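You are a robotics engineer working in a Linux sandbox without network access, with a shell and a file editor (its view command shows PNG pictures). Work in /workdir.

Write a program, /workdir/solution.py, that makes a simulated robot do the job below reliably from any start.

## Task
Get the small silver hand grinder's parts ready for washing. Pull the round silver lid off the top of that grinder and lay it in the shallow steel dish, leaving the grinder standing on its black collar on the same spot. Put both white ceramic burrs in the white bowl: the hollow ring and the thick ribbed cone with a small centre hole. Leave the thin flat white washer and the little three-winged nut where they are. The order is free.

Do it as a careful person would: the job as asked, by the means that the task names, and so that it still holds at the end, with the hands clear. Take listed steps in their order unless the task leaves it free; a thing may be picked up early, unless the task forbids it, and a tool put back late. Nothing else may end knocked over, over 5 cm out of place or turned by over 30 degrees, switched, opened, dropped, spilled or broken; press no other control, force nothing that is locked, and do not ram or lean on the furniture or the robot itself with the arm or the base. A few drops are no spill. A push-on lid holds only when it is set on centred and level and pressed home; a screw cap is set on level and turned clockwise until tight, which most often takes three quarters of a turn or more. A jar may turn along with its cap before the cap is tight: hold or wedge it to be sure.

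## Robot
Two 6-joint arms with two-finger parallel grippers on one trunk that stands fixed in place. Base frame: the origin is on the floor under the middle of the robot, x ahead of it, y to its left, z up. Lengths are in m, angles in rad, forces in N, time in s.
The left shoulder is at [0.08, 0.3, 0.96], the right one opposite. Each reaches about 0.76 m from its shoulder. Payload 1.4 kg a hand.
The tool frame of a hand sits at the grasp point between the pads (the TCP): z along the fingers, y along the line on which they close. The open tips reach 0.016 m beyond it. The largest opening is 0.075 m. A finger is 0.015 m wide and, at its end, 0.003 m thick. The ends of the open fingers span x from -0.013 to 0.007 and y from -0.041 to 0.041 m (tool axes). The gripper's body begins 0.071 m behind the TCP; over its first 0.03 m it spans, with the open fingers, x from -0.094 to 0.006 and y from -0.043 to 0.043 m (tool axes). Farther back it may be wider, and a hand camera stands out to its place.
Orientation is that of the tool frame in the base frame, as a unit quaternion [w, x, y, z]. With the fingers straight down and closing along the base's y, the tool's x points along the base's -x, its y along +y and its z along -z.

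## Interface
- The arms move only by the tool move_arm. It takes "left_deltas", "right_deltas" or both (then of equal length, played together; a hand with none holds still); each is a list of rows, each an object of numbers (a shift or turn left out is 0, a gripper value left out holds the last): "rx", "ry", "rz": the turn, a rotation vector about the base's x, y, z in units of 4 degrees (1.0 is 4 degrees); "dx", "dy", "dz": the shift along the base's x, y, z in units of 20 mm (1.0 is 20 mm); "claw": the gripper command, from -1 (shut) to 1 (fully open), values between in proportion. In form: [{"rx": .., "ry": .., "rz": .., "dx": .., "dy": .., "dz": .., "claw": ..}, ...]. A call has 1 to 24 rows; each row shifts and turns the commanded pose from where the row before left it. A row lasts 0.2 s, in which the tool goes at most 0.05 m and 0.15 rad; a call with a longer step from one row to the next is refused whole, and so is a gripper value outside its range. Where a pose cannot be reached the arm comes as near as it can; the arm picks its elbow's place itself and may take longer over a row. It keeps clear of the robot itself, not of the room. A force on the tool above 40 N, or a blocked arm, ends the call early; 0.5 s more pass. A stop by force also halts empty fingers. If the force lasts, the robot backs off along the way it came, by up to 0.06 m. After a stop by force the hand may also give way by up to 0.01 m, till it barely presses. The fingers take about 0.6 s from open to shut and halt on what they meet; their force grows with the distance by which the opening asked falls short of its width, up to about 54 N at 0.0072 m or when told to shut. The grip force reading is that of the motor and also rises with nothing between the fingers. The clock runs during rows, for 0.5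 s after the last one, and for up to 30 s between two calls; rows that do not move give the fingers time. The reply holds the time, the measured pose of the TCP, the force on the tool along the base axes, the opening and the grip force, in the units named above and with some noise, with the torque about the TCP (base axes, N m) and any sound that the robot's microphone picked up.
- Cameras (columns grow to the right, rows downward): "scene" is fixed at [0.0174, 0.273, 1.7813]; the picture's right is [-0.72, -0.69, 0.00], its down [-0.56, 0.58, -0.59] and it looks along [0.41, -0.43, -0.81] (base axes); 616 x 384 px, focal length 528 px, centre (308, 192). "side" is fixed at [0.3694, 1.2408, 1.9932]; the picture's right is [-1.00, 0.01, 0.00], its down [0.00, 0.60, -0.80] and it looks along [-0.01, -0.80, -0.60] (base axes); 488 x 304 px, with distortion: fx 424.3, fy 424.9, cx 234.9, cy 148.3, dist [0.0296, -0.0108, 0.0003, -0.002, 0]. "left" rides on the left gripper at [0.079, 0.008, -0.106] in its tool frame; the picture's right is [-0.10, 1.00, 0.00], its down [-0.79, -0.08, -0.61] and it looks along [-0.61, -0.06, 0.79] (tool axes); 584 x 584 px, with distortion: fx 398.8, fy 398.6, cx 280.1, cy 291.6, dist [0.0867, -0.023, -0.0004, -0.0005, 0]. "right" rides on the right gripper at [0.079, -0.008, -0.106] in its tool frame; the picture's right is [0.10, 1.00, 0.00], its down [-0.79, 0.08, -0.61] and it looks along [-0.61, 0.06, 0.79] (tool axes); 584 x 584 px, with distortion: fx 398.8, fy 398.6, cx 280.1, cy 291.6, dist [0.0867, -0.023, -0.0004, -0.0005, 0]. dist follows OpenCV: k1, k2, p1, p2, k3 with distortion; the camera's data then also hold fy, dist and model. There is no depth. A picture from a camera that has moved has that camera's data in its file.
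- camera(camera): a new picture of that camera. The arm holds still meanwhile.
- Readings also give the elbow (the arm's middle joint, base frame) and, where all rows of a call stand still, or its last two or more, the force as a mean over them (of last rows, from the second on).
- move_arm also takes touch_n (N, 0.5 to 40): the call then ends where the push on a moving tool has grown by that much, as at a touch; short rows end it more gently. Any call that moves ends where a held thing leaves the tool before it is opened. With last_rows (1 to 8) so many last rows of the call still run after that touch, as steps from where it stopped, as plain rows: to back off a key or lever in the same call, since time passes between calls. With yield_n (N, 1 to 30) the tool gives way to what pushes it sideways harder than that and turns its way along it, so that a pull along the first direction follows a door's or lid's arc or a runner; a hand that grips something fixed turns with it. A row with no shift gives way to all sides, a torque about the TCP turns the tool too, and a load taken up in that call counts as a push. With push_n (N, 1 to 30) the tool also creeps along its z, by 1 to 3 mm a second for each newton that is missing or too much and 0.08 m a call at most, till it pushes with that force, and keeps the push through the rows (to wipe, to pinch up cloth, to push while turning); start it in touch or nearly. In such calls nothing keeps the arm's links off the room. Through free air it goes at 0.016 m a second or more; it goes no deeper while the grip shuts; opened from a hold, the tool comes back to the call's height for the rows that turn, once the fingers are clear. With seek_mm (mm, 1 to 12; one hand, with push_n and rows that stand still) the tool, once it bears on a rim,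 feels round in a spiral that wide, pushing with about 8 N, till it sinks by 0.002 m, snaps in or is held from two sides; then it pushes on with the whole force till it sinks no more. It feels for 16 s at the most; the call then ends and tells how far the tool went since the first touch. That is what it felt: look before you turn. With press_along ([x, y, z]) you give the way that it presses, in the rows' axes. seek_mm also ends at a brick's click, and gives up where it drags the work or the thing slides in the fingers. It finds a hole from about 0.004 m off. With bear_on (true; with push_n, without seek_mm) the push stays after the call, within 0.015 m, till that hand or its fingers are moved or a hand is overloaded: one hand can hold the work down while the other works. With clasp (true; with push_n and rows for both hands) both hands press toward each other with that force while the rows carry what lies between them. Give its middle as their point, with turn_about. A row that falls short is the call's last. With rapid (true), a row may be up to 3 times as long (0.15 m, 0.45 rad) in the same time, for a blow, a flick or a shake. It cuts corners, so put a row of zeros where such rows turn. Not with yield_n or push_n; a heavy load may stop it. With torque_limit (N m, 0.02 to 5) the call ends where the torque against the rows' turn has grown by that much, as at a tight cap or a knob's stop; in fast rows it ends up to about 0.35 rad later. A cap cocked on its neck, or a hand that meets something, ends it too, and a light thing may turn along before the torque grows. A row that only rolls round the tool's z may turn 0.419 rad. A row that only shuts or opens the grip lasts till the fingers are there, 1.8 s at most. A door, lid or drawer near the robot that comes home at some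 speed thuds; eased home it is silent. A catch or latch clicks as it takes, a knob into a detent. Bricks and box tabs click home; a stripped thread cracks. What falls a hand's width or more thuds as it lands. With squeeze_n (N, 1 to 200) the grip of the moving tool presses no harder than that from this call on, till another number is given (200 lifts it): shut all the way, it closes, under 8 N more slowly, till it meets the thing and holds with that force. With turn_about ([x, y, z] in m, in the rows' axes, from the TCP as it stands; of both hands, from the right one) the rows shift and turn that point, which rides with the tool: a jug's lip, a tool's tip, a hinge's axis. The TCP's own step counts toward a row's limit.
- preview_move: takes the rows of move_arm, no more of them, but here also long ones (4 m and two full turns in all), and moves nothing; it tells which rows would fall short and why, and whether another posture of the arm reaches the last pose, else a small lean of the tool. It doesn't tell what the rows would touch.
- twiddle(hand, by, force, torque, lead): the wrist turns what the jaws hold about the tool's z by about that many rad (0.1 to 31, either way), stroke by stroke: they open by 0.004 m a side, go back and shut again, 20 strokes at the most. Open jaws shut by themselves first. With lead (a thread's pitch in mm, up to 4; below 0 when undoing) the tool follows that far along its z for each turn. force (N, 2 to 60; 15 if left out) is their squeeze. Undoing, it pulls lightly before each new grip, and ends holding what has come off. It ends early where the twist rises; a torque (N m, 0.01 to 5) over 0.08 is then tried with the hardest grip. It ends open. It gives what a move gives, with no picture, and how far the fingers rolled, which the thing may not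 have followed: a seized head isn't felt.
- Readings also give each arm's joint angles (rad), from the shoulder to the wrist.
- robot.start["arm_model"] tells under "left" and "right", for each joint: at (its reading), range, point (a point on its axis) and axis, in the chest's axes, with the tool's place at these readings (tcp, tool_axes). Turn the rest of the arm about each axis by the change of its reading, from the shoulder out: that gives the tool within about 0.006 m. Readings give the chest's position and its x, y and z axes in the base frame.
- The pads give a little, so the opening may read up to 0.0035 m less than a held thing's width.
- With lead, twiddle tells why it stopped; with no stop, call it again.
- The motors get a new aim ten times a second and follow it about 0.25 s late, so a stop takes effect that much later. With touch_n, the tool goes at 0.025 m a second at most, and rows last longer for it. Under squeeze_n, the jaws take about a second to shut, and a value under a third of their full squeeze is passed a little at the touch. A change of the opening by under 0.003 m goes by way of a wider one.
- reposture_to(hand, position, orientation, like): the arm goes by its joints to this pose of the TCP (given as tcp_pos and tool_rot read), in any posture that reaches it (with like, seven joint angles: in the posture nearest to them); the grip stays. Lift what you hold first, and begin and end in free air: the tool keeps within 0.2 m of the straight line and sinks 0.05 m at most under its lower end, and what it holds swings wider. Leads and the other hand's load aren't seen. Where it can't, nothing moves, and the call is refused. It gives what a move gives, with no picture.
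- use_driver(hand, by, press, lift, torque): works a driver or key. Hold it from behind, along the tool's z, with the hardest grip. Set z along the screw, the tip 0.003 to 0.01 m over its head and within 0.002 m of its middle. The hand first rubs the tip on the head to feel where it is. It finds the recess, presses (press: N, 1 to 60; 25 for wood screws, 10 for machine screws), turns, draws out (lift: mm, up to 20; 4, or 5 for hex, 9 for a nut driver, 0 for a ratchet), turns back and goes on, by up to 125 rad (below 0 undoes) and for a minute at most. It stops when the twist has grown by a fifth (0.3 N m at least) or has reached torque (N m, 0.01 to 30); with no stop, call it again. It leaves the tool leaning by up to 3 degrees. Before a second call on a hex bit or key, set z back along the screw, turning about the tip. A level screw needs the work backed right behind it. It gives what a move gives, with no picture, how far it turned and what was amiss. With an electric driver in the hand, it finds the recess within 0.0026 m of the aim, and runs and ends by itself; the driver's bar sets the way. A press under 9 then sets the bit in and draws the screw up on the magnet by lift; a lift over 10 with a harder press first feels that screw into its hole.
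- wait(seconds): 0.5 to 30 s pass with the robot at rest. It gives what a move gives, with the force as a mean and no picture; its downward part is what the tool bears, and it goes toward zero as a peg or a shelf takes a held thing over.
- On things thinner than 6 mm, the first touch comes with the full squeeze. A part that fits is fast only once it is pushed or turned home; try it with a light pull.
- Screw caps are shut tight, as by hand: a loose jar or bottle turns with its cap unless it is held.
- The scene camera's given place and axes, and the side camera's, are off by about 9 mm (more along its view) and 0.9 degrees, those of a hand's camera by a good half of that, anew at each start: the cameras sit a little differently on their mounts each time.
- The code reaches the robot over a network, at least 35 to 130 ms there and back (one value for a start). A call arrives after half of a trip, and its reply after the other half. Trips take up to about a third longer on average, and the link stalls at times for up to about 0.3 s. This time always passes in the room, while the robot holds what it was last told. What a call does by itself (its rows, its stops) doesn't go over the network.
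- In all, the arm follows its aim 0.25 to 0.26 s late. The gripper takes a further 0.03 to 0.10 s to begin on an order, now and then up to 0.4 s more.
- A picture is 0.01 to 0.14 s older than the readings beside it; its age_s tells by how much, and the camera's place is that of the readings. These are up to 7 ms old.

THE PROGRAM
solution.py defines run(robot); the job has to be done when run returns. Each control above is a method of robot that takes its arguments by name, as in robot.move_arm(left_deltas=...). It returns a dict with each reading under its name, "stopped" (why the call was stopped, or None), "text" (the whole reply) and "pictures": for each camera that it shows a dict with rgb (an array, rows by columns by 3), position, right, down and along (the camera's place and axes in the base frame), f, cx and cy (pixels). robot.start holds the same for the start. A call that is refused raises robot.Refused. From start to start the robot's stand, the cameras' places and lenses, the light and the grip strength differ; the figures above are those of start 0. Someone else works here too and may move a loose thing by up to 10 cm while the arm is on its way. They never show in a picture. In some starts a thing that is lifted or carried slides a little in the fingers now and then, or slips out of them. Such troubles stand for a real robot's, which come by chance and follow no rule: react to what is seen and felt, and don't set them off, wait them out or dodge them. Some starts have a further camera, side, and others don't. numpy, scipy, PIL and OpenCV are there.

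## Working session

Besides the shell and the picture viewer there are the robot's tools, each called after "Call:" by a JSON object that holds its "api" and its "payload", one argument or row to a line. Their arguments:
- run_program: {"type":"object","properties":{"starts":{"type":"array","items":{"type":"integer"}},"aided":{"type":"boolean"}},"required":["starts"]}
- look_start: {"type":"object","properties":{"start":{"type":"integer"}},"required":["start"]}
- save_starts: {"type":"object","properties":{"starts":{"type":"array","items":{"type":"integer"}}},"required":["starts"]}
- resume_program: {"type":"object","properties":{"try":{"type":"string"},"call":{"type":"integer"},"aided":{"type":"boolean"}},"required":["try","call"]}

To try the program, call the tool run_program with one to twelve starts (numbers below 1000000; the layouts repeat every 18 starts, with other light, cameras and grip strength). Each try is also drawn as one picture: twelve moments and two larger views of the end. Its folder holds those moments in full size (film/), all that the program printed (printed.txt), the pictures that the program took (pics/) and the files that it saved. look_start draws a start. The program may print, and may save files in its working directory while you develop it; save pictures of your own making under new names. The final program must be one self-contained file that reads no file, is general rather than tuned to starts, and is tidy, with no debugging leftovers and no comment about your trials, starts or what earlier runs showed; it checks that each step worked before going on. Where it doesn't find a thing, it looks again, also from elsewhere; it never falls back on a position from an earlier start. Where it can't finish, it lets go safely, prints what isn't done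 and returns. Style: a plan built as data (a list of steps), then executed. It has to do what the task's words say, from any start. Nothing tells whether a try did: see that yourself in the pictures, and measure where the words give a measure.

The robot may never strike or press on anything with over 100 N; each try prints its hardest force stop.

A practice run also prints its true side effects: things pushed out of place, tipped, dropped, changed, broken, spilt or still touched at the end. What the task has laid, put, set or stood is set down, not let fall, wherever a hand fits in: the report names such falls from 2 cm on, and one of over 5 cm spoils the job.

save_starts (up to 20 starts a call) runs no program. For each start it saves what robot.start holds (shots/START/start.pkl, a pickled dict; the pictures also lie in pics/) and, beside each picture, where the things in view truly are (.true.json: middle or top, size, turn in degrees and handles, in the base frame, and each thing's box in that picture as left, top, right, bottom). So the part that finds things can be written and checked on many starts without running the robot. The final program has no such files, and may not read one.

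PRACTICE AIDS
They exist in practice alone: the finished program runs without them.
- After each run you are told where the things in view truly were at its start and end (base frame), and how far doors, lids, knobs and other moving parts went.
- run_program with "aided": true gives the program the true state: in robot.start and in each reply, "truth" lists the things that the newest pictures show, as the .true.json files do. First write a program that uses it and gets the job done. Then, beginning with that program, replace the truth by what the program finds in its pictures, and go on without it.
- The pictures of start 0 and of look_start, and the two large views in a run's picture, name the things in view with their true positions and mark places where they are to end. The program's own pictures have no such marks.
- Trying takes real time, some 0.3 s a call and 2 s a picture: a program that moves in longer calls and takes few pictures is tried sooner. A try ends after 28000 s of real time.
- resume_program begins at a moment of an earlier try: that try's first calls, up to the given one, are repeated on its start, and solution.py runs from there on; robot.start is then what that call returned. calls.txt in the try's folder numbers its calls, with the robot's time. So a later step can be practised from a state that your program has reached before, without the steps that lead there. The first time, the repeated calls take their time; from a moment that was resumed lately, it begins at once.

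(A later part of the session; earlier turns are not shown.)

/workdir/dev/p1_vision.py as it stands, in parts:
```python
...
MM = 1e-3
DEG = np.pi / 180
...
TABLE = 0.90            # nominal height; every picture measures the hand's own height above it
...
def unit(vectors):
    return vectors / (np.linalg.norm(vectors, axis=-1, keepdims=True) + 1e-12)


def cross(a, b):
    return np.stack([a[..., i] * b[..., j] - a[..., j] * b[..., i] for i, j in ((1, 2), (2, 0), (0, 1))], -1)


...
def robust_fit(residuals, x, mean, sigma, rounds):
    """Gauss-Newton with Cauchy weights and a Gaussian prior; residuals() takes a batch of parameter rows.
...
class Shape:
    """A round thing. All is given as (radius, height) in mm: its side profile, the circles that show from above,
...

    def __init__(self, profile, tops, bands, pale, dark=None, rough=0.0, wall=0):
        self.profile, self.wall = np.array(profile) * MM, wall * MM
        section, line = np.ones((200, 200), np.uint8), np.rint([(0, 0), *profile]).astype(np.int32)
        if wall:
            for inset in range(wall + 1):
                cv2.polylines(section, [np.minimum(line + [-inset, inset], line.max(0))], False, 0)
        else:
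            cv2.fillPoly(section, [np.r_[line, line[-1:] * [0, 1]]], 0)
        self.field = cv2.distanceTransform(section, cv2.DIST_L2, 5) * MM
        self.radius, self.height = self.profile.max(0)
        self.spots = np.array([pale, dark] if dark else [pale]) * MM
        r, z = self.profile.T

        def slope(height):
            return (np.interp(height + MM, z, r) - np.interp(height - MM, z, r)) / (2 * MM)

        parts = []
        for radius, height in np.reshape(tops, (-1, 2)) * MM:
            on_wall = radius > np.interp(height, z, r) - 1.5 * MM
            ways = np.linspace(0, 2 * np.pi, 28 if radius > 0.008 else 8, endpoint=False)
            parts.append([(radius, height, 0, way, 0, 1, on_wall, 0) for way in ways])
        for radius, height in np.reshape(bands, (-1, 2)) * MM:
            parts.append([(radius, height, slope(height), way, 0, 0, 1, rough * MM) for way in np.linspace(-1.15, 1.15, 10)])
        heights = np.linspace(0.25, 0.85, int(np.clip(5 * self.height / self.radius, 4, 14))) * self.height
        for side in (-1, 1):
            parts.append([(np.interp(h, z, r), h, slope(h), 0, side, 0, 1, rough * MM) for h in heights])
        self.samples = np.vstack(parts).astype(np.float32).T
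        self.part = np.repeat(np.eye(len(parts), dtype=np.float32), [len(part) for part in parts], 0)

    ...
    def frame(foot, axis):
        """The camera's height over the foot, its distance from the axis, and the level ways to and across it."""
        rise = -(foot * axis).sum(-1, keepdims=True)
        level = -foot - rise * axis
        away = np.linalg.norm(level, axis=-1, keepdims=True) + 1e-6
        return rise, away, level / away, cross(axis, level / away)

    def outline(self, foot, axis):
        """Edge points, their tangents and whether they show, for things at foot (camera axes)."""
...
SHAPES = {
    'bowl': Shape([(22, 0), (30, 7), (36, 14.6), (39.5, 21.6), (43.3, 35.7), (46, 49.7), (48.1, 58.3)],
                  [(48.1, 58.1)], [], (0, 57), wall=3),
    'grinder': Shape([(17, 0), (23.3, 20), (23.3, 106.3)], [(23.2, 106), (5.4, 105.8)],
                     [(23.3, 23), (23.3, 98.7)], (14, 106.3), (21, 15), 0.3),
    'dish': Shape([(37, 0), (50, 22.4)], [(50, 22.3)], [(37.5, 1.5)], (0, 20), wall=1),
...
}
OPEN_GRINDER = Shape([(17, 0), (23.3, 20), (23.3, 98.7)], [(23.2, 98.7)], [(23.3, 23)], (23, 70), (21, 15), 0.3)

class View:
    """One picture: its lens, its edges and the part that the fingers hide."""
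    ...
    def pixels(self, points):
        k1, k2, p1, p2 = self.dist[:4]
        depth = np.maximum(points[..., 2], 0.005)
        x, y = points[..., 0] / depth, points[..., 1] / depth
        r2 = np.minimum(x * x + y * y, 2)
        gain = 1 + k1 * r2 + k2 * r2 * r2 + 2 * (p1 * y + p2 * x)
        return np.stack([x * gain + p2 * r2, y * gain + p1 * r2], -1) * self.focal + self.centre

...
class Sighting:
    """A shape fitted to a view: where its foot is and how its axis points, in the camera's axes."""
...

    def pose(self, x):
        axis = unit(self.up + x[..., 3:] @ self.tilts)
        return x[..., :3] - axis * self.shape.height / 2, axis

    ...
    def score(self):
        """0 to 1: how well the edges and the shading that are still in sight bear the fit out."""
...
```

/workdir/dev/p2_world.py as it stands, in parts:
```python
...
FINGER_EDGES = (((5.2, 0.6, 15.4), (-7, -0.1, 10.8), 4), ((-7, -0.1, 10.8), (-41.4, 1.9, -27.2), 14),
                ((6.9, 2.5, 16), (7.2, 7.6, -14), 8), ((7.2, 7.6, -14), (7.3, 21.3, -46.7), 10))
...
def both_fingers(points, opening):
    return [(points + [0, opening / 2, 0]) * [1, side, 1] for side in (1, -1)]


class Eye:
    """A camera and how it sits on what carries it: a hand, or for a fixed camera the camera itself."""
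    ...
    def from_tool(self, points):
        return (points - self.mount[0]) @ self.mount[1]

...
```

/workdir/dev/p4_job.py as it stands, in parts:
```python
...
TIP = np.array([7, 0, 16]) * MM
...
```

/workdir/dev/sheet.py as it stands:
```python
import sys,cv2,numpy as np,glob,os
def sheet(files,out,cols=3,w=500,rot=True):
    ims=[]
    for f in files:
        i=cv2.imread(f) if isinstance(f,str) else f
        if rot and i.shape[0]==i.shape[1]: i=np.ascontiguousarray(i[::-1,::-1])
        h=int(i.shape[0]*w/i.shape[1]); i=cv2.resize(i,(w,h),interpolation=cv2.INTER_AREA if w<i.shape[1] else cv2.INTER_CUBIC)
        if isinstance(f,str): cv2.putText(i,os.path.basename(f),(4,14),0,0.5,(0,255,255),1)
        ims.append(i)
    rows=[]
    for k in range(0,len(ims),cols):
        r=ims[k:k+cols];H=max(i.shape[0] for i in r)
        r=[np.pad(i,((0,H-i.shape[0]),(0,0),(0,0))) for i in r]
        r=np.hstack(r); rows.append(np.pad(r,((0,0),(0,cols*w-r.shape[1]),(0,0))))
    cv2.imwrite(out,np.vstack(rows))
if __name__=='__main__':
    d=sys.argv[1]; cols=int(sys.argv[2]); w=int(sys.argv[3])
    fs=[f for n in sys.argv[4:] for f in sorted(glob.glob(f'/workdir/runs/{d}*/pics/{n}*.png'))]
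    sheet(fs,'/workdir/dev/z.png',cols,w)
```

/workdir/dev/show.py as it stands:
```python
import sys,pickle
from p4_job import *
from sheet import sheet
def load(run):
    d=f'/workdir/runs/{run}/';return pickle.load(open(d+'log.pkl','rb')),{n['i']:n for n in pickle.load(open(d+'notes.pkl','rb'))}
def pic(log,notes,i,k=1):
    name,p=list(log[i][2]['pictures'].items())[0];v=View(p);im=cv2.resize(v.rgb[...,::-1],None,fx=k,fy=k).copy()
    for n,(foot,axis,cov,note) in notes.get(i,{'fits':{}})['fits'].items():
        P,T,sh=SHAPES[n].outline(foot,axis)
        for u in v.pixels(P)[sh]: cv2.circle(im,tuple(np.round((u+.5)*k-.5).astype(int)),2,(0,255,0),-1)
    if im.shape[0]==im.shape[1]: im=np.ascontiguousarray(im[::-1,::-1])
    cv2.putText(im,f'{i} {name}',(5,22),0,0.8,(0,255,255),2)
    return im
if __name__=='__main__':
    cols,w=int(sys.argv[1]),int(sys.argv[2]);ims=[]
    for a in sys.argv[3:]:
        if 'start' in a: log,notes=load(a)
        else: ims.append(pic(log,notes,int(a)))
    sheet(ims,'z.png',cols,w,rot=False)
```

View /workdir/dev/z.png

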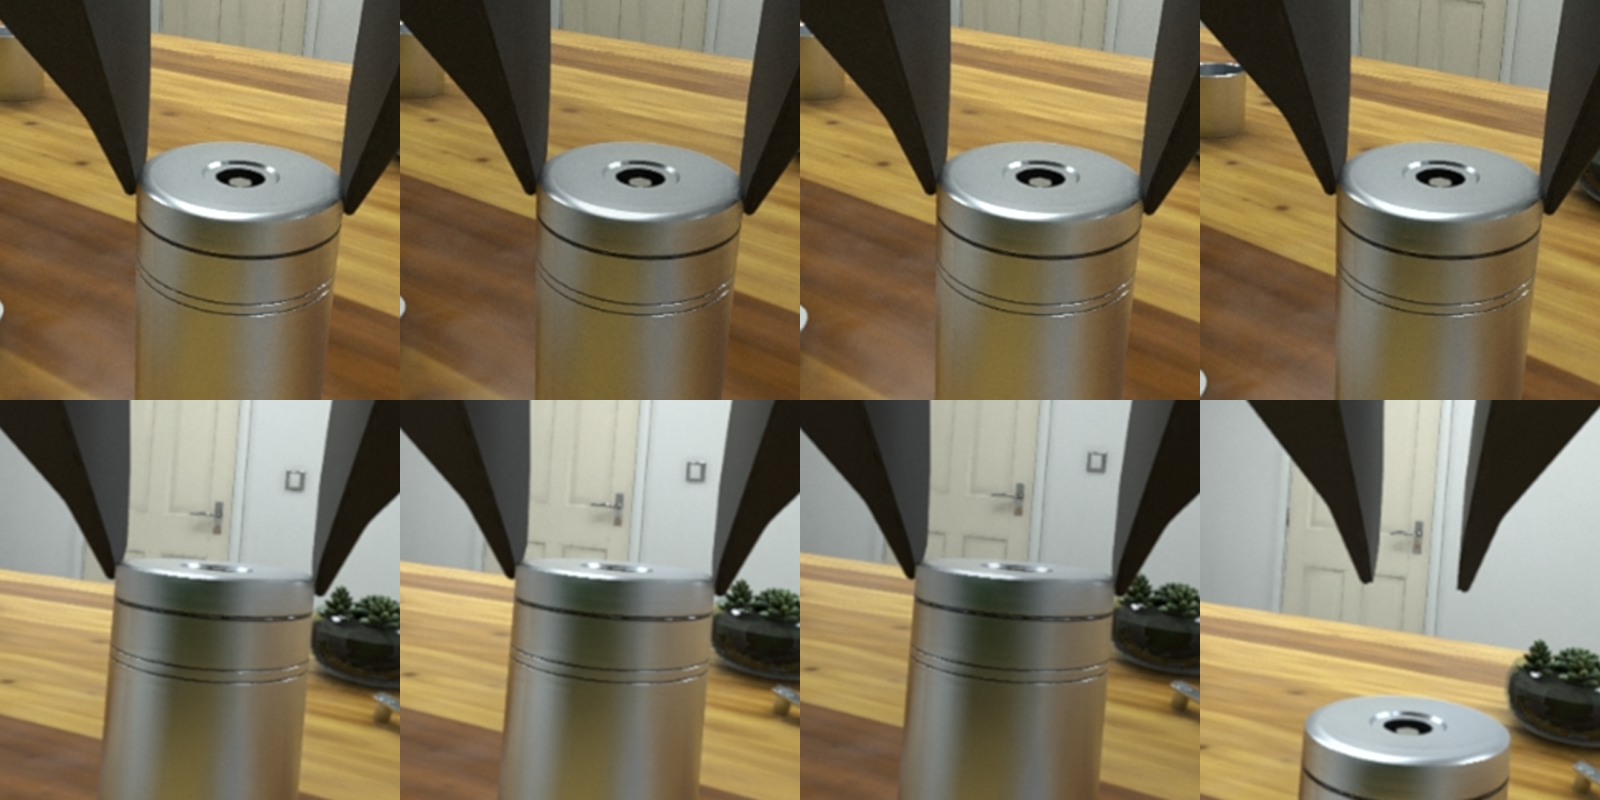

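```bash
cd /workdir/dev; cat > t10.py <<'E'
from show import *
log,notes=load('010_start4')
np.set_printoptions(precision=1,suppress=True,linewidth=200)
ims=[]
for i in (103,106,111,62,64,66):
    n=notes[i];p=list(log[i][2]['pictures'].values())[0];v=View(p);e=Eye(n['arm'],p);e.told,e.mount=n['told'],n['mount']
    foot,axis=n['fits']['grinder'][:2]
    place,axes=e.pose(v,n['error'])
    tip=e.from_tool(TIP);d=(tip-foot);h=d@axis;fw=unit(e.from_tool(TIP+[0,0,.01])-tip);fw=unit(fw-(fw@axis)*axis)
    print(i,'tip over foot',round(h*1e3,1),'ahead',round(d@fw*1e3,1),'side',round(d@np.cross(axis,fw)*1e3,1),'| world: tip z',round(((place+axes@tip)[2]-TABLE)*1e3,1),'grinder',n['things']['grinder']*1e3,'fit foot',(place+axes@foot)*1e3,'axis',axes@axis/DEG, 'mount',(e.mount[0]-e.told[0])*1e3)
    if i in (111,66):
        k=4;im=cv2.resize(np.clip((v.rgb[...,::-1]/255.)**0.55*255,0,255).astype(np.uint8),None,fx=k,fy=k,interpolation=cv2.INTER_CUBIC)
        for a,b,c in FINGER_EDGES:
            for P in both_fingers(np.linspace(a,b,12)*MM,n['opening']):
                for u in v.pixels(e.from_tool(P)): cv2.circle(im,tuple(np.round((u+.5)*k-.5).astype(int)),2,(0,0,255),-1)
        P,T,sh=SHAPES['grinder'].outline(foot,axis)
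        for u in v.pixels(P)[sh]: cv2.circle(im,tuple(np.round((u+.5)*k-.5).astype(int)),2,(0,255,0),-1)
        ims.append(im[::-1,::-1][230*k:380*k,130*k:450*k])
cv2.imwrite('z.png',np.vstack(ims))
E
python3 t10.py
```

```text
103 tip over foot 134.8 ahead -61.1 side 0.8 | world: tip z 134.9 grinder [459.4 -71.4 899.7] fit foot [460.3 -70.8 898.6] axis [-0.8  1.4 57.3] mount [-1.9  2.3  5.1]
106 tip over foot 109.7 ahead -25.5 side 2.4 | world: tip z 109.5 grinder [459.1 -71.8 899.7] fit foot [459.2 -72.  899.5] axis [-0.2  0.8 57.3] mount [-1.9  2.3  5.1]
111 tip over foot 97.9 ahead -0.6 side 1.5 | world: tip z 96.9 grinder [459.1 -71.6 899.5] fit foot [459.1 -72.9 899.1] axis [-0.   1.5 57.3] mount [-1.9  2.3  5.1]
62 tip over foot 77.0 ahead -67.2 side 2.6 | world: tip z 77.7 grinder [628.6 -69.2 899.8] fit foot [627.2 -68.7 899.5] axis [ 1.  -0.4 57.3] mount [-7.1 -1.6 -2.4]
64 tip over foot 55.2 ahead -20.3 side -4.5 | world: tip z 55.2 grinder [628.5 -67.2 899.9] fit foot [627.7 -66.8 899.8] axis [ 0.7 -0.2 57.3] mount [-7.1 -1.6 -2.4]
66 tip over foot 44.7 ahead 1.9 side -0.4 | world: tip z 44.5 grinder [628.4 -67.4 899.9] fit foot [627.4 -67.1 899.8] axis [ 0.8 -0.2 57.3] mount [-7.1 -1.6 -2.4]
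```

View /workdir/dev/z.png

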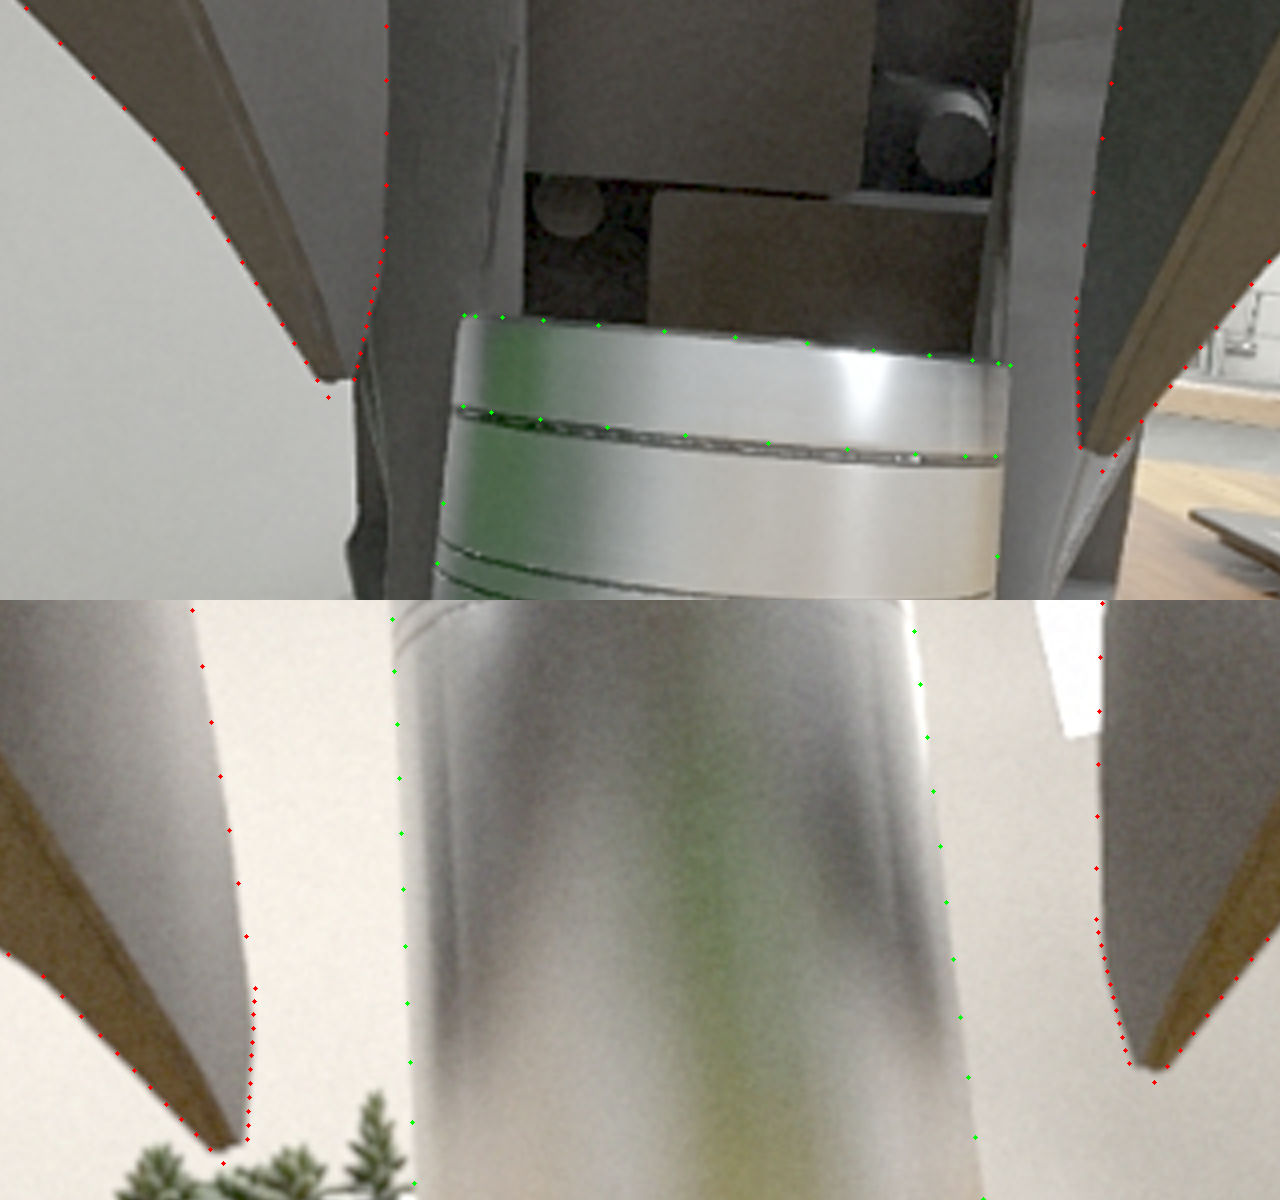

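```bash
cd /workdir/dev; cat > t11.py <<'E'
from show import *
ims=[]
for run,i in (('010_start4',66),('010_start4',64),('010_start2',64),('010_start2',62),('010_start4',111)):
    log,notes=load(run)
    n=notes[i];p=list(log[i][2]['pictures'].values())[0];v=View(p)
    foot,axis=n['fits']['grinder'][:2]
    rise,away,ahead,across=Shape.frame(foot,axis)
    z=np.arange(112,-4,-0.1)[:,None,None]*MM
    def samp(P):
        uv=v.pixels(P).astype(np.float32);return cv2.remap(v.rgb[...,::-1].copy(),uv[...,0],uv[...,1],cv2.INTER_CUBIC)
    r=np.arange(18,27,0.1)[None,:,None]*MM;c=r/away;s=np.sqrt(1-c*c)
    w=np.arange(-0.5,0.5,0.01)[None,:,None]
    R=np.where(z<0.0226,0.0217,0.02325)
    im=np.hstack([samp(foot+z*axis+r*(c*ahead-s*across))[:,::-1],samp(foot+z*axis+R*(np.cos(w)*ahead+np.sin(w)*across)),samp(foot+z*axis+r*(c*ahead+s*across))])
    im=np.clip((im/255.)**0.55*255,0,255).astype(np.uint8)
    for k in range(0,112,5): cv2.line(im,(130,1120-k*10),(145,1120-k*10),(0,255,0));cv2.putText(im,str(k),(147,1124-k*10),0,0.4,(0,255,255))
    for k in (20,22,24): 
        for y in range(0,1160,40): cv2.line(im,(89-(k-18)*10,y),(89-(k-18)*10,y+8),(0,0,255));cv2.line(im,(190+(k-18)*10,y),(190+(k-18)*10,y+8),(0,0,255))
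    ims+=[im,np.zeros((1160,8,3),np.uint8)]
cv2.imwrite('z.png',np.hstack(ims))
E
python3 t11.py
```

```text
(no output)
```

View /workdir/dev/z.png

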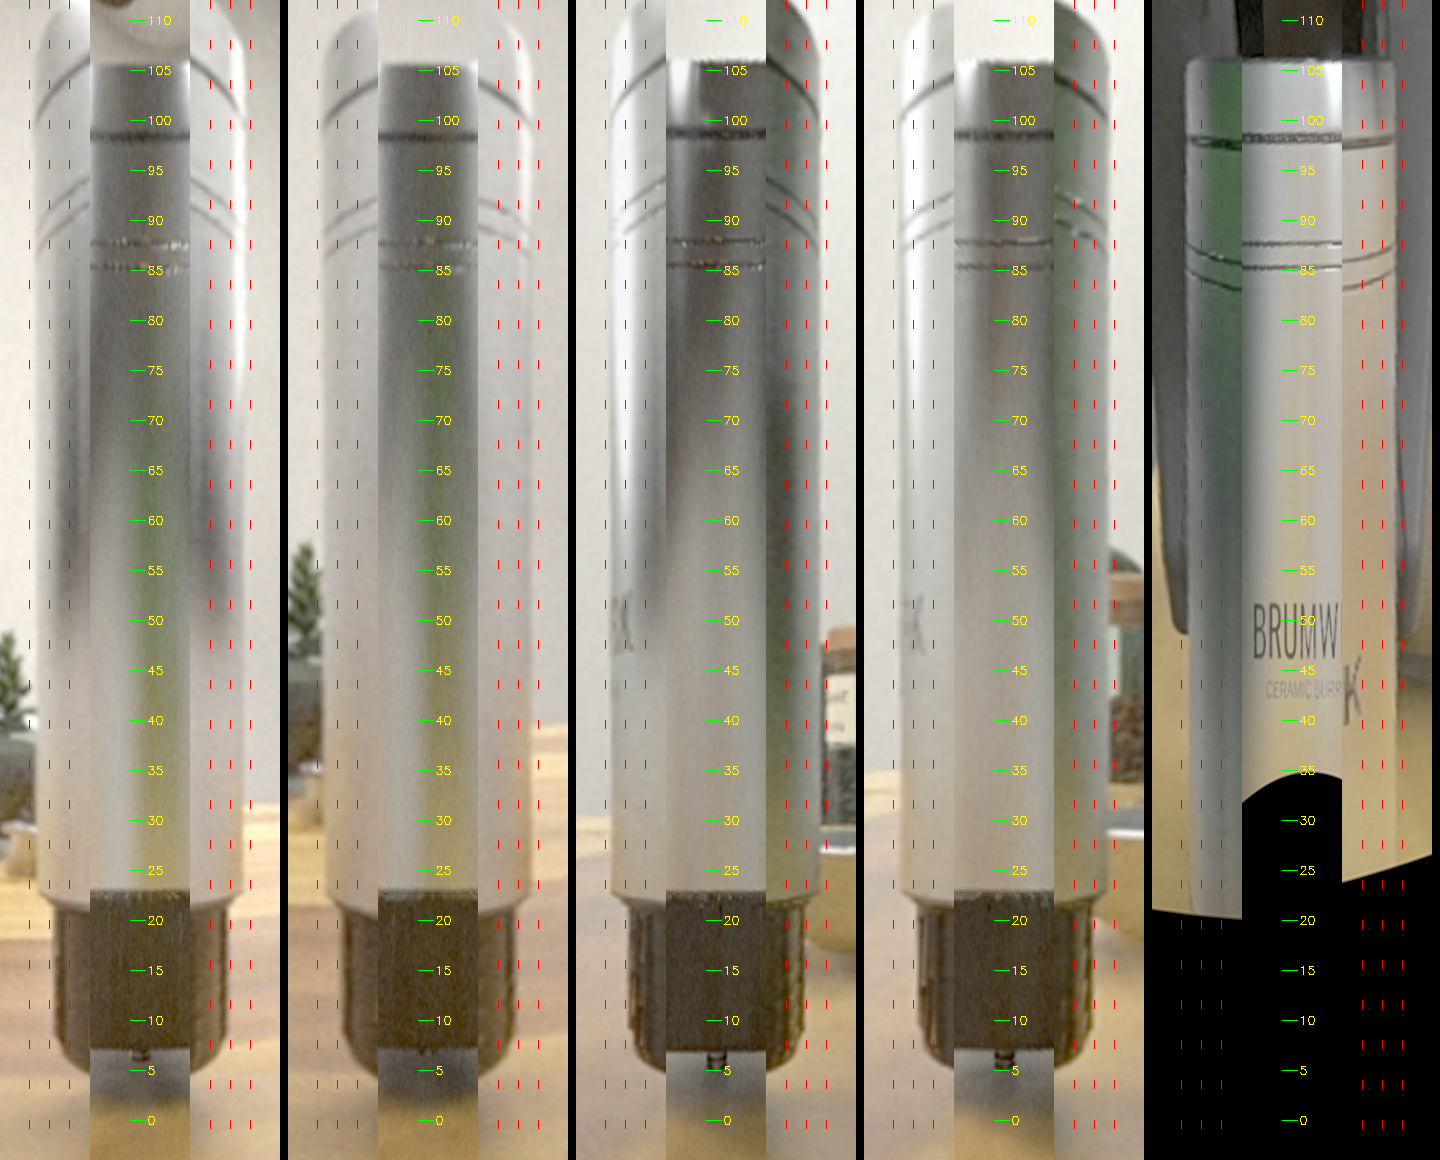

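```bash
cd /workdir/dev; python3 - <<'E'
s=open('p1_vision.py').read()
s=s.replace("rough=0.0, wall=0):","rough=0.0, wall=0, flanks=None):")
s=s.replace('''        for side in (-1, 1):
            parts.append([(np.interp(h, z, r), h, slope(h), 0, side, 0, 1, rough * MM) for h in heights])''','''        for side, flank in product((-1, 1), [np.linspace(*span, 8) * MM for span in flanks] if flanks else [heights]):
            parts.append([(np.interp(h, z, r), h, slope(h), 0, side, 0, 1, rough * MM) for h in flank])''')
s=s.replace('''OPEN_GRINDER =''','''HELD_GRINDER = Shape([(20, 0), (21.7, 6), (21.7, 22.4), (23.3, 22.5), (23.3, 98.3)], [],
                     [(21.7, 7), (23.3, 23), (23.3, 85.6), (23.3, 87.9), (23.3, 98.3)], (23, 35), (21, 15), flanks=[(10, 20), (26, 42)])
OPEN_GRINDER =''')
s=s.replace('''    def pose(self, x):
        axis''','''    def match(self, model):
        """Refines the fit by laying the shading across each edge on that of a like sighting.
        What one fit gets wrong, the other then gets wrong alike."""
        def shading(fit, half):
            points, tangents, _ = fit.shape.outline(fit.foot, fit.axis)
            uv, normals = fit.view.pixels(points), unit(cross(points, tangents)[:, :2])
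            line = uv[:, None] + np.arange(-half, half + 0.01, 0.25)[:, None] * normals[:, None]
            return uv, normals, np.diff(map_coordinates(np.log(fit.view.light + 10), (line[..., 1], line[..., 0]), order=2))

        wanted = shading(model, 6)[2]
        for reach in (8, 2):
            uv, normals, seen = shading(self, 6 + reach)
            likeness = (unit(np.lib.stride_tricks.sliding_window_view(seen, wanted.shape[1], 1)) * unit(wanted)[:, None]).sum(-1)
            uv += (likeness.argmax(1)[:, None] * 0.25 - reach) * normals
            weight = np.clip(5 * likeness.max(1) - 3.5, 0, 1) * np.clip(np.abs(wanted).max(1) / 0.02, 0, 1) / (0.2 * reach)
            self.x = robust_fit(lambda x: ((self.view.pixels(self.shape.outline(*self.pose(x))[0]) - uv) * normals).sum(-1) * weight,
                                self.x, self.x, np.repeat([0.005, 4 * DEG], [3, 2]), 4)[0]
            self.foot, self.axis = self.pose(self.x)
        self.agree = (np.mean(weight > 1), )  #DEV
        return self

    def pose(self, x):
        axis''')
open('p1_vision.py','w').write(s)
E
cat > t12.py <<'E'
from show import *
np.set_printoptions(precision=2,suppress=True,linewidth=200)
ims=[]
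for run,i0,idx in (('010_start4',66,(66,68,75,80,84,90,95,97,112,144,147,149,151,153,155)),('010_start2',64,(64,66,68,75))):
    log,notes=load(run);n=notes[i0];last=None
    for i in idx:
        p=list(log[i][2]['pictures'].values())[0];v=View(p);e=Eye('left',p);e.told,e.mount=n['told'],n['mount']
        f=Sighting(v,HELD_GRINDER,*(n['fits']['grinder'][:2] if last is None else (ref.foot,ref.axis)))
        if last is None: ref=f;up0=e.pose(v,n['error'])[1]@f.axis;F=None
        last=f
        axes=e.pose(v,n['error'])[1];a0=f.axis.copy();sc=f.score()
        if f is not ref: f.match(ref)
        T=[t for t in log[i][2]['truth'] if t['name'].endswith('coffee grinder')]
        print(i,'score %.2f'%sc,'plain',(axes@a0-up0)[:2]/DEG,'match',(axes@f.axis-up0)[:2]/DEG,'|%.1f|'%(np.linalg.norm(axes@f.axis-up0)/DEG),'true',T[0]['tilt'] if T else None,'in hand',(f.axis-ref.axis)@e.mount[1].T/DEG,(f.foot-ref.foot)@e.mount[1].T*1e3,getattr(f,'agree',0))
        if i in (66,155,68):
            k=2;im=cv2.resize(v.rgb[...,::-1],None,fx=k,fy=k).copy()
            for u in v.pixels(HELD_GRINDER.outline(f.foot,f.axis)[0]): cv2.circle(im,tuple(np.round((u+.5)*k-.5).astype(int)),1,(0,255,0),-1)
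            ims.append(im[::-1,::-1][280:1080,420:820])
cv2.imwrite('z.png',np.hstack(ims[:4]))
E
python3 t12.py
```

```text
66 score 0.87 plain [0. 0.] match [0. 0.] |0.0| true 0 in hand [0. 0. 0.] [0. 0. 0.] 0
68 score 0.86 plain [0.19 0.37] match [0.03 0.41] |0.4| true 0 in hand [ 0.06  0.83 -0.12] [ 0.43 -1.09 -0.12] (np.float64(0.9634146341463414),)
75 score 0.86 plain [0.4  0.46] match [0.28 0.49] |0.6| true 0 in hand [ 0.03  0.84 -0.06] [ 0.44 -1.07 -0.14] (np.float64(0.9512195121951219),)
80 score 0.85 plain [-0.09  0.46] match [-0.23  0.53] |0.6| true 1 in hand [ 0.09  0.77 -0.18] [ 0.37 -1.04 -0.02] (np.float64(0.7439024390243902),)
84 score 0.62 plain [0.99 0.45] match [0.98 0.56] |1.1| true 1 in hand [ 0.16  0.94 -0.32] [ 0.27 -1.21  0.2 ] (np.float64(0.5609756097560976),)
90 score 0.79 plain [1.74 0.35] match [1.67 0.26] |1.7| true 1 in hand [ 0.04  0.83 -0.08] [ 0.41 -1.07 -0.08] (np.float64(0.6585365853658537),)
95 score 0.86 plain [ 1.66 -0.11] match [1.75 0.22] |1.8| true 2 in hand [ 0.18  0.79 -0.37] [ 0.22 -0.97  0.22] (np.float64(0.8048780487804879),)
97 score 0.86 plain [1.5  0.12] match [1.63 0.42] |1.7| true 2 in hand [ 0.15  0.82 -0.3 ] [ 0.29 -0.98  0.11] (np.float64(0.8048780487804879),)
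112 score 0.88 plain [0.83 1.26] match [0.88 1.56] |1.8| true 4 in hand [ 0.11  0.75 -0.22] [ 0.32 -0.95  0.01] (np.float64(0.7560975609756098),)
144 score 0.88 plain [2.82 1.32] match [2.77 1.47] |3.1| true 3 in hand [ 1.56  0.57 -3.04] [-1.27 -0.73  2.6 ] (np.float64(0.8048780487804879),)
147 score 0.52 plain [0.21 1.61] match [0.01 1.33] |1.3| true 3 in hand [ 1.56  0.55 -3.04] [-1.29 -0.86  2.62] (np.float64(0.4634146341463415),)
149 score 0.18 plain [ 0.99 -1.19] match [-0.46  1.76] |1.8| true 2 in hand [ 1.64  0.65 -3.19] [-1.33 -0.93  2.75] (np.float64(0.2682926829268293),)
151 score 0.81 plain [-1.44  0.66] match [-1.43  0.69] |1.6| true 2 in hand [ 1.47  0.46 -2.88] [-1.17 -0.75  2.46] (np.float64(0.6951219512195121),)
153 score 0.84 plain [-1.93  0.74] match [-2.02  0.75] |2.2| true 2 in hand [ 1.44  0.5  -2.83] [-1.11 -0.76  2.37] (np.float64(0.9146341463414634),)
155 score 0.87 plain [-3.63  1.78] match [-3.7   1.75] |4.1| true 4 in hand [ 1.42  0.47 -2.79] [-1.07 -0.74  2.33] (np.float64(0.8902439024390244),)
64 score 0.86 plain [0. 0.] match [0. 0.] |0.0| true 0 in hand [0. 0. 0.] [0. 0. 0.] 0
66 score 0.33 plain [ 0.9  -2.92] match [ 2.64 -3.25] |4.2| true 2 in hand [-1.24  2.25  2.89] [ 0.47 -0.55 -0.53] (np.float64(0.23170731707317074),)
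68 score 0.30 plain [ 0.93 -2.54] match [ 2.34 -3.17] |3.9| true 4 in hand [-1.17  1.92  2.68] [ 1.65 -0.47  0.06] (np.float64(0.21951219512195122),)
75 score 0.32 plain [ 0.68 -2.68] match [1.53 1.16] |1.9| true 3 in hand [-0.27  1.29  0.61] [ 2.82 -0.17  1.28] (np.float64(0.21951219512195122),)
```

```bash
cd /workdir/dev; python3 show.py 4 400 010_start2 64 66 68 75; python3 - <<'E'
import pickle,numpy as np
log=pickle.load(open('/workdir/runs/010_start2/log.pkl','rb'))
for i in range(62,77):
    r=log[i][2];T={t['name']:t for t in r.get('truth',[])}
    print(i,log[i][0],r['left_tcp_pos'],r['left_gripper_width'],r['left_gripper_force'],[(v['centre'],v['tilt'],v['yaw']) for k,v in T.items() if k.endswith('coffee grinder') ][:1], [v['centre'] for k,v in T.items() if k.endswith('grinder lid')], r['text'][-150:].replace('\n','|') if i==65 else '')
E
```

```text
Traceback (most recent call last):
  File "<stdin>", line 5, in <module>
KeyError: 'left_tcp_pos'
```

View /workdir/dev/z.png

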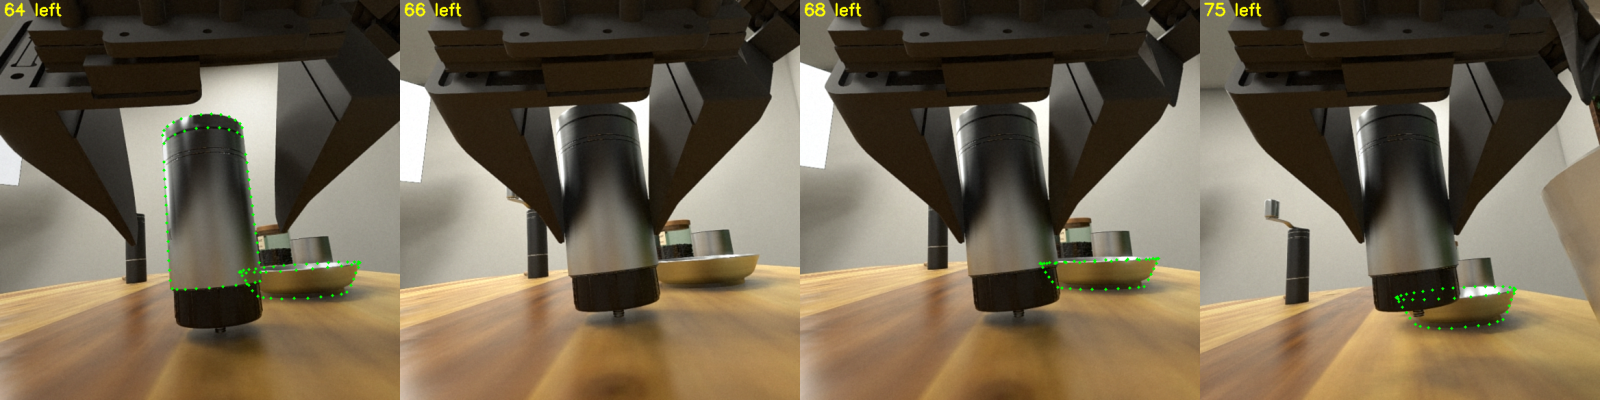

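```bash
cd /workdir/dev; cat > t13.py <<'E'
import pickle,numpy as np,sys
from scipy.spatial.transform import Rotation as R
np.set_printoptions(precision=2,suppress=True,linewidth=200)
log=pickle.load(open(f'/workdir/runs/{sys.argv[1]}/log.pkl','rb'));h=sys.argv[2];q0=None
for i in range(int(sys.argv[3]),int(sys.argv[4])+1):
    r=log[i][2];T={t['name']:t for t in r.get('truth',[])}
    if log[i][0]!='camera':
        q=np.array(r[h+'_joint angles'])[[0,1,3,4,5,6]];q0=q if q0 is None else q0
        rows=log[i][1].get(h+'_deltas',[])
        cmd=np.array([[x.get(k,0) for k in('dx','dy','dz')] for x in rows]).reshape(-1,3).sum(0)*20
        print(i,'t',r['time_s'],'cmd',cmd,'pos',np.array(r[h+'_tcp_pos'])*1e3,'dq',((q-q0)*1e3).round(),r[h+'_gripper_width'],r[h+'_gripper_force'],r[h+'_wrist_force'],r['stopped'] or '')
    else:
        p=list(r['pictures'].values())[0]
        print(i,'   cam',np.array(p['position'])*1e3,[(v['centre'],v['tilt'],v['yaw']) for k,v in T.items() if k.endswith('coffee grinder') ][:1], [v['centre'] for k,v in T.items() if k.endswith('grinder lid')])
E
python3 t13.py 010_start2 left 58 76;  python3 t13.py 010_start4 left 63 70; python3 t13.py 010_start4 right 107 121
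```

```text
58 t 102.4 cmd [128.88 -50.32  -3.88] pos [572.4   7.  993.1] dq [0. 0. 0. 0. 0. 0.] 0.0347 0.0 [-2.1, -0.4, 0.0] 
59 t 103.3 cmd [0 0 0] pos [572.8   6.5 992.2] dq [ -1.   0.  11. -16.  -7.  -1.] 0.0746 0.0 [-4.7, 0.0, -0.5] 
60    cam [560.5 135.1 963.1] [([0.58, -0.07, 0.961], 0, 90.0)] [[0.58, -0.07, 1.0]]
61 t 106.4 cmd [  8.05 -40.25 -34.77] pos [579.  -29.  959.7] dq [  53.  223. -295.  106.    9.   58.] 0.0746 0.1 [-6.7, 2.3, -0.9] 
62    cam [566.5 100.1 933.9] [([0.58, -0.07, 0.961], 0, 90.0)] [[0.58, -0.07, 1.0]]
63 t 109.3 cmd [ -0.79 -26.02  -8.83] pos [581.  -56.3 953.3] dq [ 100.  315. -445.  118.   50.   95.] 0.0746 0.1 [0.0, -0.2, 1.4] 
64    cam [569.4  73.1 928.5] [([0.58, -0.07, 0.961], 0, 90.0)] [[0.58, -0.07, 1.0]]
65 t 111.8 cmd [0 0 0] pos [582.4 -56.5 947.1] dq [ 100.  317. -429.  101.   59.   96.] 0.0462 35.7 [-5.8, 2.1, -1.6] 
66    cam [569.6  73.1 922.8] [([0.583, -0.07, 0.961], 2, 90.0)] [[0.584, -0.07, 1.0]]
67 t 113.0 cmd [-2.15 -1.13 14.18] pos [579.8 -55.9 961.4] dq [ 102.  370. -595.  218.   63.  100.] 0.0462 34.6 [-3.4, 1.5, -0.6] 
68    cam [567.2  73.4 939.4] [([0.582, -0.07, 0.961], 4, 90.0)] [[0.585, -0.071, 1.0]]
69 t 116.0 cmd [-24.89  -2.61   8.43] pos [554.1 -59.6 963.6] dq [ 110.  190. -234.   71.  -21.   46.] 0.0462 35.7 [-3.8, 2.1, -1.7] 
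70 t 117.1 cmd [-1.25 -1.1   3.64] pos [552.7 -59.8 963.7] dq [ 110.  190. -235.   77.  -26.   46.] 0.0462 35.4 [-1.7, 0.9, -1.3] 
71 t 118.1 cmd [-0.42 -1.05  3.84] pos [552.  -61.1 962.6] dq [ 112.  188. -227.   70.  -28.   40.] 0.0462 35.9 [-2.9, 0.3, -2.5] 
72 t 119.0 cmd [ 0.03 -0.17  4.  ] pos [551.9 -61.2 964.8] dq [ 112.  190. -235.   73.  -33.   40.] 0.0462 35.7 [-1.6, 0.9, -3.4] 
73 t 120.0 cmd [ 0.12 -0.16  3.8 ] pos [552.2 -61.4 966.4] dq [ 112.  176. -211.   50.  -32.   42.] 0.0462 35.9 [1.7, -1.2, -1.3] 
74 t 120.9 cmd [-0.12 -0.    2.52] pos [552.4 -61.5 968.2] dq [ 112.  178. -221.   59.  -32.   42.] 0.0462 35.3 [-1.9, 0.6, -2.1] 
75    cam [552.8  67.6 937.8] [([0.552, -0.076, 0.982], 3, 84.0)] [[0.553, -0.074, 1.021]]
76 t 123.5 cmd [-19.24  -5.35 -11.76] pos [539.7 -59.  971.2] dq [ 114.  333. -576.  401.  -79. -152.] 0.0462 34.8 [-2.2, 1.3, 0.1] 
63 t 110.8 cmd [ 46.76 -11.75 -18.17] pos [601.  -62.4 962.4] dq [0. 0. 0. 0. 0. 0.] 0.0747 0.1 [-8.6, 5.3, -3.0] 
64    cam [476.4 -26.1 936.4] [([0.63, -0.07, 0.961], 0, 90.0)] [[0.63, -0.07, 1.0]]
65 t 114.1 cmd [ 22.05  -0.8  -12.03] pos [623.3 -64.  951.6] dq [ -24.  103. -143.   35.  -26.  -16.] 0.0747 0.0 [-8.7, 6.7, -2.0] 
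66    cam [498.6 -27.3 925.6] [([0.63, -0.07, 0.961], 0, 90.0)] [[0.63, -0.07, 1.0]]
67 t 116.8 cmd [0 0 0] pos [623.7 -63.5 952.1] dq [ -26.  105. -148.   38.  -28.  -24.] 0.0462 35.9 [-4.7, 4.0, 0.2] 
68    cam [499.3 -25.9 926.3] [([0.63, -0.07, 0.961], 0, 90.0)] [[0.63, -0.069, 1.0]]
69 t 117.8 cmd [-1.   -0.76 19.32] pos [622.4 -63.1 953.2] dq [ -26.  103. -155.   56.  -28.  -24.] 0.0462 35.4 [1.9, -2.3, -1.6] 
70 t 119.0 cmd [ 0.49 -0.4   3.95] pos [622.4 -62.5 954. ] dq [ -28.  101. -159.   63.  -35.  -26.] 0.0462 36.1 [7.7, -6.1, -0.9] 
107 t 169.9 cmd [  0.85  24.06 -14.06] pos [ 459.9  -75.7 1018.7] dq [0. 0. 0. 0. 0. 0.] 0.0611 0.1 [3.6, 0.0, 2.7] 
108 t 170.8 cmd [ 0.12 -0.53 -2.12] pos [ 459.2  -75.8 1014.2] dq [ -2.   0.  18. -16.   0.   8.] 0.0611 0.1 [3.0, -0.4, 1.3] 
109 t 171.8 cmd [ 0.68 -0.45  1.48] pos [ 459.2  -75.9 1014.3] dq [ -2.   0.  18. -16.   0.   8.] 0.0611 0.1 [0.2, -0.6, -0.7] 
110 t 172.7 cmd [ 0.68 -0.37  1.4 ] pos [ 459.6  -76.6 1015.7] dq [ -2.   0.  12. -11.   0.   8.] 0.0611 0.1 [-3.7, 0.2, -3.0] 
111    cam [ 457.3 -209.9 1016.8] [([0.463, -0.069, 0.961], 4, 10.0)] [[0.461, -0.067, 1.0]]
112    cam [483.3  71.7 916.9] [([0.463, -0.069, 0.961], 4, 10.0)] [[0.461, -0.067, 1.0]]
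113    cam [ 477.5 -610.2 1652.7] [([0.463, -0.069, 0.961], 4, 10.0)] [[0.461, -0.067, 1.0]]
114 t 175.5 cmd [0 0 0] pos [ 460.2  -78.4 1017.5] dq [-5.  0.  0.  2.  7.  7.] 0.044 25.6 [-1.9, -0.5, -0.6] 
115 t 176.7 cmd [0. 0. 4.] pos [ 459.7  -79.5 1017.9] dq [-5.  0. -3. 12. 10.  3.] 0.044 26.7 [-4.8, -1.1, -3.0] 
116    cam [ 456.7 -212.6 1020.5] [([0.462, -0.069, 0.961], 5, 10.0)] [[0.461, -0.066, 1.0]]
117 t 177.9 cmd [0. 0. 4.] pos [ 459.1  -80.1 1018.4] dq [ -4.   9. -22.  37.  17.   1.] 0.044 26.0 [-5.5, -0.7, -2.8] 
118    cam [ 456.4 -213.3 1022.5] [([0.462, -0.07, 0.961], 5, 10.0)] [[0.461, -0.067, 1.0]]
119 t 179.2 cmd [0. 0. 4.] pos [ 458.9  -80.6 1019. ] dq [ -4.  13. -35.  52.  21.  -2.] 0.044 26.0 [-4.1, -0.9, -4.3] 
120    cam [ 456.1 -214.  1023.8] [([0.462, -0.07, 0.961], 5, 10.0)] [[0.46, -0.067, 1.0]]
121 t 180.6 cmd [0. 0. 4.] pos [ 460.7  -80.8 1027.6] dq [ -5.  16. -71.  78.  23.   3.] 0.0185 0.0 [-1.7, -1.0, 0.3] stopped in row 3 (right hand): the held thing left the tool; the commanded pose is now the measured one
```

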